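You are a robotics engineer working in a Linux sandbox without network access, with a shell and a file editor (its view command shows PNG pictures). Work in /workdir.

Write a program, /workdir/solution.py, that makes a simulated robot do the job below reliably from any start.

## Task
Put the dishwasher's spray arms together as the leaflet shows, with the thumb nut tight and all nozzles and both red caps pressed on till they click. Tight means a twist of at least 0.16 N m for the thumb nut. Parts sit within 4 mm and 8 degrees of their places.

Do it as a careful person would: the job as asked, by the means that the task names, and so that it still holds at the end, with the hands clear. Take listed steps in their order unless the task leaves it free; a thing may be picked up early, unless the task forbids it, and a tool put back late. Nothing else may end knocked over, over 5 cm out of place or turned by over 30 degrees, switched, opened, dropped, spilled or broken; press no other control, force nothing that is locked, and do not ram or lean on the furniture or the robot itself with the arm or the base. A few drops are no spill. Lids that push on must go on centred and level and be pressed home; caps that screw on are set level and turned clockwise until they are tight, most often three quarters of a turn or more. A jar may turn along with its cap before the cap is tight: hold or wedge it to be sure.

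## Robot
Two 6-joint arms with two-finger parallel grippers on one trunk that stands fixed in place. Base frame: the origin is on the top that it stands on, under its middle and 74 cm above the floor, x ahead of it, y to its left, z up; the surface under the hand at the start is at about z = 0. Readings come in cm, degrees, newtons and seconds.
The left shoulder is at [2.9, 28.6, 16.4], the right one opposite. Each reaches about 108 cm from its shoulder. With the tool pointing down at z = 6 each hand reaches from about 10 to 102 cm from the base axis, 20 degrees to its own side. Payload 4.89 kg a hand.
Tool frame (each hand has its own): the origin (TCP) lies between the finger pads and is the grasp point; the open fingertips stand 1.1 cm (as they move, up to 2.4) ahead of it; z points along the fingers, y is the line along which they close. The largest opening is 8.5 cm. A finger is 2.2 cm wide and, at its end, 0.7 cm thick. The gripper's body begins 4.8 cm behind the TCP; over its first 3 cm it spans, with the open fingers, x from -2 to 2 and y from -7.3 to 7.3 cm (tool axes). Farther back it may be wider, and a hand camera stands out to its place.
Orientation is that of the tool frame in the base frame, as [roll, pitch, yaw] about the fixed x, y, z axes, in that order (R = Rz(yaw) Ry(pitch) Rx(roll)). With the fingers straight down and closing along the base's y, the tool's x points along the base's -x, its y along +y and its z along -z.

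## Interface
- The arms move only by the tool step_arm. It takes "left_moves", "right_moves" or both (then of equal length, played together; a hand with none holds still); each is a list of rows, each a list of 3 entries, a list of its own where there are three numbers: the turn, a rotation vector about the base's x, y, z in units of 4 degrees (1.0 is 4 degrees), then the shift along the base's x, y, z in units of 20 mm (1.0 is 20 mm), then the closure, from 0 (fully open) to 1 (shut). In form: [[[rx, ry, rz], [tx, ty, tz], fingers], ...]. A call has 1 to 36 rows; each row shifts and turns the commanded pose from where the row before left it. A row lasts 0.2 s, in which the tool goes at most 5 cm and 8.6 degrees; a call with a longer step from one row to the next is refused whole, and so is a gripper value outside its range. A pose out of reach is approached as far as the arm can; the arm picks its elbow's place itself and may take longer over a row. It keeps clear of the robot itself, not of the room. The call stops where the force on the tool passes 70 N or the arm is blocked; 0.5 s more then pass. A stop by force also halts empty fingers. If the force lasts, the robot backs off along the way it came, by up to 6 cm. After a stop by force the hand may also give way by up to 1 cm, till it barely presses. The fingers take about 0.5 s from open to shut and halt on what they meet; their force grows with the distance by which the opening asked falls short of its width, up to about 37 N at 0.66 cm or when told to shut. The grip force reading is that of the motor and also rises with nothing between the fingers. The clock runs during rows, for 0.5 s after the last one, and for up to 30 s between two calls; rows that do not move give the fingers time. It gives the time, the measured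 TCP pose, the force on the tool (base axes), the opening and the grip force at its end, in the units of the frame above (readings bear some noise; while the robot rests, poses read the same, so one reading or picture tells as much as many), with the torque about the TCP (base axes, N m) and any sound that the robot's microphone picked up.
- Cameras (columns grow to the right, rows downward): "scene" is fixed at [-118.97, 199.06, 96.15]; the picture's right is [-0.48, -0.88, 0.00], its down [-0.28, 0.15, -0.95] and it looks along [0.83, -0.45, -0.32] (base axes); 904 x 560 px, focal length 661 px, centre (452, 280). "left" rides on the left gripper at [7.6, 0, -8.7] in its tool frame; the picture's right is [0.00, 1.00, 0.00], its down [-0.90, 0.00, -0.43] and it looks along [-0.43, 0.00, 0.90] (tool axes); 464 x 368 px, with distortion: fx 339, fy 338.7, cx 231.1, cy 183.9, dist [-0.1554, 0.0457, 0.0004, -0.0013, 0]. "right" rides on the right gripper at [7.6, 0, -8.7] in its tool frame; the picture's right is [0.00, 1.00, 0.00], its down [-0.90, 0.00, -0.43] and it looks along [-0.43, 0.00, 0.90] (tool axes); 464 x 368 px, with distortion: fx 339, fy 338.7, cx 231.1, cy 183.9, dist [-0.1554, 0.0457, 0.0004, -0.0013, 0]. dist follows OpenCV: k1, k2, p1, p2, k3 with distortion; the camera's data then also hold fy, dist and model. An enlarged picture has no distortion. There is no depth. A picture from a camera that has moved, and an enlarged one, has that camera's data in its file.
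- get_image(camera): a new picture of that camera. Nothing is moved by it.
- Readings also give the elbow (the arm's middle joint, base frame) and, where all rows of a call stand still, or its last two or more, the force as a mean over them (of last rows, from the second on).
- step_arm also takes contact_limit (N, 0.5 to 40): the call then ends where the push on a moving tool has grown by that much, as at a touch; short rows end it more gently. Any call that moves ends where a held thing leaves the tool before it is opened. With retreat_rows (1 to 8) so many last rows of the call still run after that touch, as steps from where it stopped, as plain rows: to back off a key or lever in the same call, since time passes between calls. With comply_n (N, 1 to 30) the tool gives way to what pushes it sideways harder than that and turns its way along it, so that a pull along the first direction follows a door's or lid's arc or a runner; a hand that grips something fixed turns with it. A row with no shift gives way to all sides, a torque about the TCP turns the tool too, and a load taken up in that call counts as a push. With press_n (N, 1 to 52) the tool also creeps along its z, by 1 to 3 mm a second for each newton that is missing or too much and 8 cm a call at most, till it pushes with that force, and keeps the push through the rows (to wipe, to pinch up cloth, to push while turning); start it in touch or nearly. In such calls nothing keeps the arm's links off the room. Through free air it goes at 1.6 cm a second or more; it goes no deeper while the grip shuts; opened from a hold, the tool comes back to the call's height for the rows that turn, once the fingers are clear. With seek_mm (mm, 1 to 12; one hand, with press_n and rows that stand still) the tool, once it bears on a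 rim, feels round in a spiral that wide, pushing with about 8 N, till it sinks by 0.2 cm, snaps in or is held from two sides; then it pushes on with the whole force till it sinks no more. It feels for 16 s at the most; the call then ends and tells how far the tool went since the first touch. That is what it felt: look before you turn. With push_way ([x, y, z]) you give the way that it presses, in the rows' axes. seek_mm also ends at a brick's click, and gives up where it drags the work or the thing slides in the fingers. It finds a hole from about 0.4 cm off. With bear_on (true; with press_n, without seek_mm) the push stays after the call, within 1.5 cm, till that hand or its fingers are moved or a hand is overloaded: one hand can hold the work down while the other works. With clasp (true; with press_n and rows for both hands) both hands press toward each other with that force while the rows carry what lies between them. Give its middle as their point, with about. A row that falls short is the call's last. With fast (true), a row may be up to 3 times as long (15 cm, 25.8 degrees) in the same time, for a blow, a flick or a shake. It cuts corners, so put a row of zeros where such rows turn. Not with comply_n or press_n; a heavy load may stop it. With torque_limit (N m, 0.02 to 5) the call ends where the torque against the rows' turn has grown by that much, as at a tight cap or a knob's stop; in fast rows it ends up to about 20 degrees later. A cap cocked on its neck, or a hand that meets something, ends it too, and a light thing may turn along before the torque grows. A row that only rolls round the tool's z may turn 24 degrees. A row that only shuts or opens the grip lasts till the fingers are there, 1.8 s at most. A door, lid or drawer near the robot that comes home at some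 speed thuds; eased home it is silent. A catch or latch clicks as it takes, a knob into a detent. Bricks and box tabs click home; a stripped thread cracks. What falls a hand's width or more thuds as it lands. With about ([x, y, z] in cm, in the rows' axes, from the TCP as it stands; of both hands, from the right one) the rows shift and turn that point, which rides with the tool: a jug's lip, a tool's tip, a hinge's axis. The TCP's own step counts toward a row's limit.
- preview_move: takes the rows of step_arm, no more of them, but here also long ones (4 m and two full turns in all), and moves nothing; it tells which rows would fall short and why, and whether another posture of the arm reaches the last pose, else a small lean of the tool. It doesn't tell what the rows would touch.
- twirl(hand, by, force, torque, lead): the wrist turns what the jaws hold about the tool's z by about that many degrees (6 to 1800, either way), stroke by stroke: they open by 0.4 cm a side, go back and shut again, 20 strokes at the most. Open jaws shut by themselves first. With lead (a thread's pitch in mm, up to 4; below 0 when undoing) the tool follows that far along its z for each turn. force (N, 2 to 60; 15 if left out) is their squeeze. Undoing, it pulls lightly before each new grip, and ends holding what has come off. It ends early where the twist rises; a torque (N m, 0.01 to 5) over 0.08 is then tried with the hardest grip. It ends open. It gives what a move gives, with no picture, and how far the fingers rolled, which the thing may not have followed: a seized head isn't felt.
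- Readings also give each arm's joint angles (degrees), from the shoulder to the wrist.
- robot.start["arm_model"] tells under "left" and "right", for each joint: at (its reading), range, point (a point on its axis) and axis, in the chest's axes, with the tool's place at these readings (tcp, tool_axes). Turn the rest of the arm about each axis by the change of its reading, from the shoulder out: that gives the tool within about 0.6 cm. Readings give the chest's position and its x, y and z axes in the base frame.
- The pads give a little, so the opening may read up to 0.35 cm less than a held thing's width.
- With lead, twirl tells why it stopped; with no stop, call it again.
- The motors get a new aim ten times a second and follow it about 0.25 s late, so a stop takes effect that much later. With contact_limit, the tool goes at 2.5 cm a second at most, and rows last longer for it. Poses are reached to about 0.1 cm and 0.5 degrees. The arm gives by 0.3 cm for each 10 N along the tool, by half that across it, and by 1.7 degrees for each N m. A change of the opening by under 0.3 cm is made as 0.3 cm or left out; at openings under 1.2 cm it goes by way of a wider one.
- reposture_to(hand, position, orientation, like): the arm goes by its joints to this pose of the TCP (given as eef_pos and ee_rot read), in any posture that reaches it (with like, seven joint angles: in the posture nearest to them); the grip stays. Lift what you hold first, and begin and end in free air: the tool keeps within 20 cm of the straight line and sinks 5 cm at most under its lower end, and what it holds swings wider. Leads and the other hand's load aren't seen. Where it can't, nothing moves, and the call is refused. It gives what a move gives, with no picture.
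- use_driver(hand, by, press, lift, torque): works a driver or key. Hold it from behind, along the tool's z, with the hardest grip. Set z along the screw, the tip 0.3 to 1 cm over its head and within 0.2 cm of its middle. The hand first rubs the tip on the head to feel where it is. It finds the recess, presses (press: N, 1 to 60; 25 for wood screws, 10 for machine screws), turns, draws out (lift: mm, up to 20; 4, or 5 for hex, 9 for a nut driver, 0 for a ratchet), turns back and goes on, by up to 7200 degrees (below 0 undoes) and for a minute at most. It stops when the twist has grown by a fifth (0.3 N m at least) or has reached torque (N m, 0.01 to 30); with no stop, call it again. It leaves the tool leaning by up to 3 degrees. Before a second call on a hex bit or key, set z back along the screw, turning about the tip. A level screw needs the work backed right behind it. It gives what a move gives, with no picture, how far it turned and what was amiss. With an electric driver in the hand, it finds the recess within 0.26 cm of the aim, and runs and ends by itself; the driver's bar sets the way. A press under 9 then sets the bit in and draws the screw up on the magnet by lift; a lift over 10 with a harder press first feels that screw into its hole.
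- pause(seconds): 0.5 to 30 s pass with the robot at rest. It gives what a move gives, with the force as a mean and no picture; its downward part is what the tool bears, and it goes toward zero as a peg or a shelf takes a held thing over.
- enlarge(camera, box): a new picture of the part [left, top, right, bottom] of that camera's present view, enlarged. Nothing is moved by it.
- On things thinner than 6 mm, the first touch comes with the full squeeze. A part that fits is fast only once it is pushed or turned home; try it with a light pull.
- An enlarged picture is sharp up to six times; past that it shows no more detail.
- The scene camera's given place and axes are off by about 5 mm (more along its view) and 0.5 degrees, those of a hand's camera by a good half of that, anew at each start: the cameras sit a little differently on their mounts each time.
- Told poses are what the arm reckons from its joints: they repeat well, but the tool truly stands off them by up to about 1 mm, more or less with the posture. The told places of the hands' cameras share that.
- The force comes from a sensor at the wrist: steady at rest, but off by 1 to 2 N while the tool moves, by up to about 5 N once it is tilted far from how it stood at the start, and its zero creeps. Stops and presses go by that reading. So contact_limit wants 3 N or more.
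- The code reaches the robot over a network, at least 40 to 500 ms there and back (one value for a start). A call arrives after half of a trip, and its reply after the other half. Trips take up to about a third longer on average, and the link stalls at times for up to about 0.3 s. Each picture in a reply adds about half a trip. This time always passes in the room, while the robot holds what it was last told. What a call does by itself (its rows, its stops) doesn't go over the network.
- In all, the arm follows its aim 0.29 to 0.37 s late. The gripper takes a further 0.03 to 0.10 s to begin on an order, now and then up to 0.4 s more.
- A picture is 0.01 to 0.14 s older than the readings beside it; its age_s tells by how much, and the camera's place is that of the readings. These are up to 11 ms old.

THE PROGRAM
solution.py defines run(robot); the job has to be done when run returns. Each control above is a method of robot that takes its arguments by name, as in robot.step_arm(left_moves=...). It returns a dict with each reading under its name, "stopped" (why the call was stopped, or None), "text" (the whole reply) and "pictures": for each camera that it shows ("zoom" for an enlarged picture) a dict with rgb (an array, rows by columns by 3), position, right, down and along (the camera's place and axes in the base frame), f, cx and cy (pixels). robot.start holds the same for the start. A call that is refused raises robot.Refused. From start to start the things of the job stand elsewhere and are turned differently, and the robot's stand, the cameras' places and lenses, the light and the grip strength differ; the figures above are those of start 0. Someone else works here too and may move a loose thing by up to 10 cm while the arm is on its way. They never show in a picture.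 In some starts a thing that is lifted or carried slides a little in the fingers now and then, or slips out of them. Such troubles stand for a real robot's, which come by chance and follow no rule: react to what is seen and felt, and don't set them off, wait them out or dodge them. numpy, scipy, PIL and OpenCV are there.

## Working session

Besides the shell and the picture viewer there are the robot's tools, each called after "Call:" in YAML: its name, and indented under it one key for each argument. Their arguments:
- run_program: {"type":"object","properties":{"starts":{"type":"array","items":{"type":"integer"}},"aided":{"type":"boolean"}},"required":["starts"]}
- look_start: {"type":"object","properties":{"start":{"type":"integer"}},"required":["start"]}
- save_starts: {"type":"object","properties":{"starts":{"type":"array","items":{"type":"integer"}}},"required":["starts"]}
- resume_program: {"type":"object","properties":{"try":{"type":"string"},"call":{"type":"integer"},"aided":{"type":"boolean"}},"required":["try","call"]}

Start 0 reads:
time_s: 0.0
left_eef_pos: [53.38, 17.24, 35.38]
left_ee_rot: [180.0, 0.0, -180.0]
left_wrist_force: [0.0, 0.0, 0.0]
left_wrist_torque: [0.0, 0.0, 0.0]
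left_finger_gap: 8.51
left_grasp_force: 0.0
left_joint angles: [13.1, 3.5, 0.0, 85.4, 88.9, 90.0, 13.1]
left_elbow: [8.3, 40.72, 58.81]
right_eef_pos: [58.52, -23.65, 29.33]
right_ee_rot: [180.0, 0.0, 180.0]
right_wrist_force: [0.0, 0.0, 0.0]
right_wrist_torque: [0.0, 0.0, 0.0]
right_finger_gap: 8.51
right_grasp_force: 0.0
right_joint angles: [5.3, 6.9, 0.0, 90.5, 97.4, 90.0, 5.3]
right_elbow: [10.98, -40.8, 58.6]
chest position: [-0.01, 0.0, 16.4]
chest axes: [[1.0, 0.0, 0.0], [0.0, 1.0, 0.0], [0.0, 0.0, 1.0]]
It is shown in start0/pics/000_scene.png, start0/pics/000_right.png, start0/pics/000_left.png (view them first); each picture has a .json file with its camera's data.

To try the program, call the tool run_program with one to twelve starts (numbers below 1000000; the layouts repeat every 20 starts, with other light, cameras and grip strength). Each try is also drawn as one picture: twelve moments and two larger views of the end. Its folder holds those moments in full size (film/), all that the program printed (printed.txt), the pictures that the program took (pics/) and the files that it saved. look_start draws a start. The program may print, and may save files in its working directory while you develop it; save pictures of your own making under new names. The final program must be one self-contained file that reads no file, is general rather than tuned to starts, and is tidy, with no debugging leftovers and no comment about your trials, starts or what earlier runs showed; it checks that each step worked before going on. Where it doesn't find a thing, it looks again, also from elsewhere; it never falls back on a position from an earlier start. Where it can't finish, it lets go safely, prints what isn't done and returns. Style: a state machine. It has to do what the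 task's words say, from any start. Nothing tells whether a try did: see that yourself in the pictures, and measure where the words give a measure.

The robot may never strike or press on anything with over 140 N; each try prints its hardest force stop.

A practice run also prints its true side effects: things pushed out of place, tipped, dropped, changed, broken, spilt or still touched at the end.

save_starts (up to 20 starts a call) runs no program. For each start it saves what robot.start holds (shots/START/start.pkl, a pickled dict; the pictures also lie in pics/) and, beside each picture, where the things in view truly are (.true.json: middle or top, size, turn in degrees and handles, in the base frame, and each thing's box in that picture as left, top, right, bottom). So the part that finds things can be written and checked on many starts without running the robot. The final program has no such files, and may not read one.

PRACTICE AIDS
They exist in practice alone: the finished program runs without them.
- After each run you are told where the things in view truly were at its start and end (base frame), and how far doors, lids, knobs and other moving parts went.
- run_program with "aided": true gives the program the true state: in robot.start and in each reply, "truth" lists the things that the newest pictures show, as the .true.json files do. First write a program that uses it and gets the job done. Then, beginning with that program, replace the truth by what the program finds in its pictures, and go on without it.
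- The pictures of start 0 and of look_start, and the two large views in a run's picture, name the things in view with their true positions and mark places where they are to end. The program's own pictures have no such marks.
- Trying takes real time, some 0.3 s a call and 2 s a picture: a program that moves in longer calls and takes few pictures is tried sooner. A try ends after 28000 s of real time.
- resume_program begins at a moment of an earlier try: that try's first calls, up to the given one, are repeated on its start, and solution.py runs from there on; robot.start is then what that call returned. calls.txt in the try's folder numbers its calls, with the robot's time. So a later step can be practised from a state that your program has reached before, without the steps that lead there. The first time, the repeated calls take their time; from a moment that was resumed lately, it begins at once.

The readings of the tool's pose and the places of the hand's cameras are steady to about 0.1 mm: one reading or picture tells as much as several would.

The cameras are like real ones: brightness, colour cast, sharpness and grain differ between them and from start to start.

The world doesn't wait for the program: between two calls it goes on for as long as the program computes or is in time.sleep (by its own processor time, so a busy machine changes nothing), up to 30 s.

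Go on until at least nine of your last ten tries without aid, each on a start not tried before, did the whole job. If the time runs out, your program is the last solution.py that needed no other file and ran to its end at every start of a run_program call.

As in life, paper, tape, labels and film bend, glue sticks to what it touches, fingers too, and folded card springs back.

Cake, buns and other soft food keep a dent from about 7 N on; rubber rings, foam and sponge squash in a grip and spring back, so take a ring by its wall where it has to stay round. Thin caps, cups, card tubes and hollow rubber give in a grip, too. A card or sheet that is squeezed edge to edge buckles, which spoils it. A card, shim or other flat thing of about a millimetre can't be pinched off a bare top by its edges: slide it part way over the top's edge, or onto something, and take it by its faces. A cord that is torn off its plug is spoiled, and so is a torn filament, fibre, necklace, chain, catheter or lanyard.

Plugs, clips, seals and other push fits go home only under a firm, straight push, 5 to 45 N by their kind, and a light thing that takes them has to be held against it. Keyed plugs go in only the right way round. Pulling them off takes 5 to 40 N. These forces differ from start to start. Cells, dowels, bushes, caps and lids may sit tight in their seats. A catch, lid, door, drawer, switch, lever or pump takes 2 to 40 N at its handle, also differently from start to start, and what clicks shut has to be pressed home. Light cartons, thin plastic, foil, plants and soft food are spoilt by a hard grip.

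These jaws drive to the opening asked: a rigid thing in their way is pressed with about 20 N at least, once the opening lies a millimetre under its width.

```bash
cd /workdir; ls -laR . | head -50; for f in start0/pics/*.json; do echo $f; cat $f; echo; done; nproc; free -g; python3 -V; pip list 2>/dev/null
```

```text
.:
total 16
drwxr-xr-x  4 agent agent 4096 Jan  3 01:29 .
drwxr-xr-x 22 root  root  4096 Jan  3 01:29 ..
drwxr-xr-x  2 agent agent 4096 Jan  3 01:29 pics
drwxr-xr-x  3 agent agent 4096 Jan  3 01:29 start0

./pics:
total 8
drwxr-xr-x 2 agent agent 4096 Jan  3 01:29 .
drwxr-xr-x 4 agent agent 4096 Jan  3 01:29 ..

./start0:
total 12
drwxr-xr-x 3 agent agent 4096 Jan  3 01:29 .
drwxr-xr-x 4 agent agent 4096 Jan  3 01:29 ..
drwxr-xr-x 2 agent agent 4096 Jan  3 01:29 pics

./start0/pics:
total 1208
drwxr-xr-x 2 agent agent   4096 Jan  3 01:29 .
drwxr-xr-x 3 agent agent   4096 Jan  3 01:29 ..
-rw-r--r-- 1 agent agent    270 Jan  1  1970 000_left.json
-rw-r--r-- 1 agent agent 239564 Jan  1  1970 000_left.png
-rw-r--r-- 1 agent agent    272 Jan  1  1970 000_right.json
-rw-r--r-- 1 agent agent 208399 Jan  1  1970 000_right.png
-rw-r--r-- 1 agent agent    198 Jan  1  1970 000_scene.json
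-rw-r--r-- 1 agent agent 763708 Jan  1  1970 000_scene.png
start0/pics/000_left.json
{"position": [45.72, 17.34, 43.94], "right": [0.0016, 1.0, -0.0011], "down": [0.903, -0.001, 0.4296], "along": [0.4296, -0.0017, -0.903], "f": 339.0, "cx": 231.1, "cy": 183.9, "fy": 338.7, "dist": [-0.1554, 0.0457, 0.0004, -0.0013, 0], "model": "radial", "age_s": 0.027}
start0/pics/000_right.json
{"position": [50.9, -23.53, 38.06], "right": [0.001, 1.0, -0.0014], "down": [0.9026, -0.0003, 0.4304], "along": [0.4304, -0.0017, -0.9026], "f": 339.0, "cx": 231.1, "cy": 183.9, "fy": 338.7, "dist": [-0.1554, 0.0457, 0.0004, -0.0013, 0], "model": "radial", "age_s": 0.049}
start0/pics/000_scene.json
{"position": [-118.97, 199.06, 96.15], "right": [-0.4782, -0.8783, 0.0], "down": [-0.2829, 0.154, -0.9467], "along": [0.8315, -0.4527, -0.3222], "f": 661.4, "cx": 452.0, "cy": 280.0, "age_s": 0.023}
2
               total        used        free      shared  buff/cache   available
Mem:               3           0           3           0           0           3
Swap:              0           0           0
Python 3.13.15
```

View /workdir/start0/pics/000_scene.png

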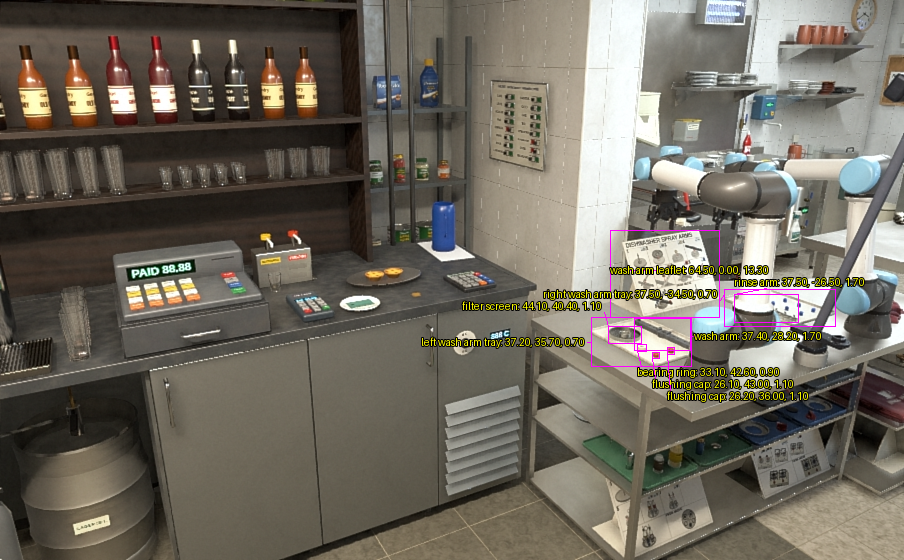

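View /workdir/start0/pics/000_right.png

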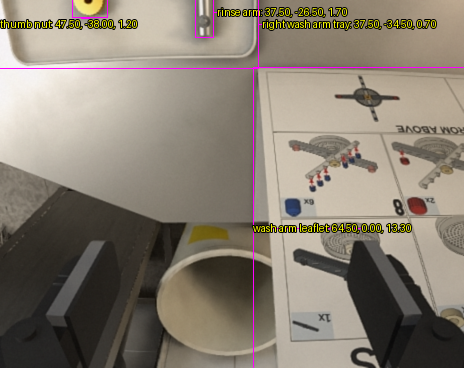

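View /workdir/start0/pics/000_left.png

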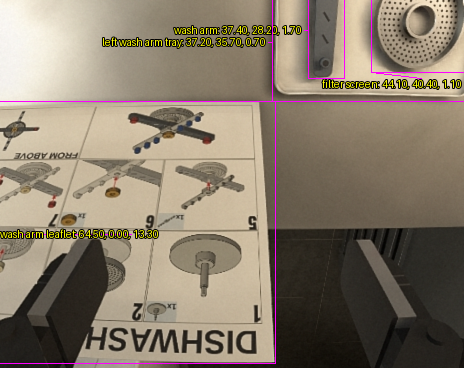

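Call:
save_starts:
  starts: [0,1,2,3,4,5,6,7]

```text
shots/0: start.pkl, pics/000_scene.true.json, pics/000_right.true.json, pics/000_left.true.json
shots/1: start.pkl, pics/000_scene.true.json, pics/000_right.true.json, pics/000_left.true.json
shots/2: start.pkl, pics/000_scene.true.json, pics/000_right.true.json, pics/000_left.true.json
shots/3: start.pkl, pics/000_scene.true.json, pics/000_right.true.json, pics/000_left.true.json
shots/4: start.pkl, pics/000_scene.true.json, pics/000_right.true.json, pics/000_left.true.json
shots/5: start.pkl, pics/000_scene.true.json, pics/000_right.true.json, pics/000_left.true.json
shots/6: start.pkl, pics/000_scene.true.json, pics/000_right.true.json, pics/000_left.true.json
shots/7: start.pkl, pics/000_scene.true.json, pics/000_right.true.json, pics/000_left.true.json
```

Call:
look_start:
  start: 1

```text
time_s: 0.0
left_eef_pos: [38.84, -1.24, 37.11]
left_ee_rot: [-180.0, 0.0, -180.0]
left_wrist_force: [0.0, 0.0, 0.0]
left_wrist_torque: [0.0, 0.0, 0.0]
left_finger_gap: 8.53
left_grasp_force: 0.1
left_joint angles: [38.5, 4.7, 0.0, 81.6, 86.3, 90.0, 38.5]
left_elbow: [8.31, 39.31, 58.79]
right_eef_pos: [25.64, -90.97, 35.74]
right_ee_rot: [180.0, 0.0, 180.0]
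right_wrist_force: [0.0, 0.0, 0.0]
right_wrist_torque: [0.0, 0.0, 0.0]
right_finger_gap: 8.53
right_grasp_force: 0.1
right_joint angles: [-82.8, 2.5, 0.0, 85.9, 88.4, 90.0, -82.8]
right_elbow: [6.91, -43.79, 58.91]
chest position: [0.0, -0.02, 16.41]
chest axes: [[1.0, 0.0, 0.0], [0.0, 1.0, 0.0], [0.0, 0.0, 1.0]]
pictures: runs/002_start1/pics/000_scene.png, runs/002_start1/pics/000_right.png, runs/002_start1/pics/000_left.png
```

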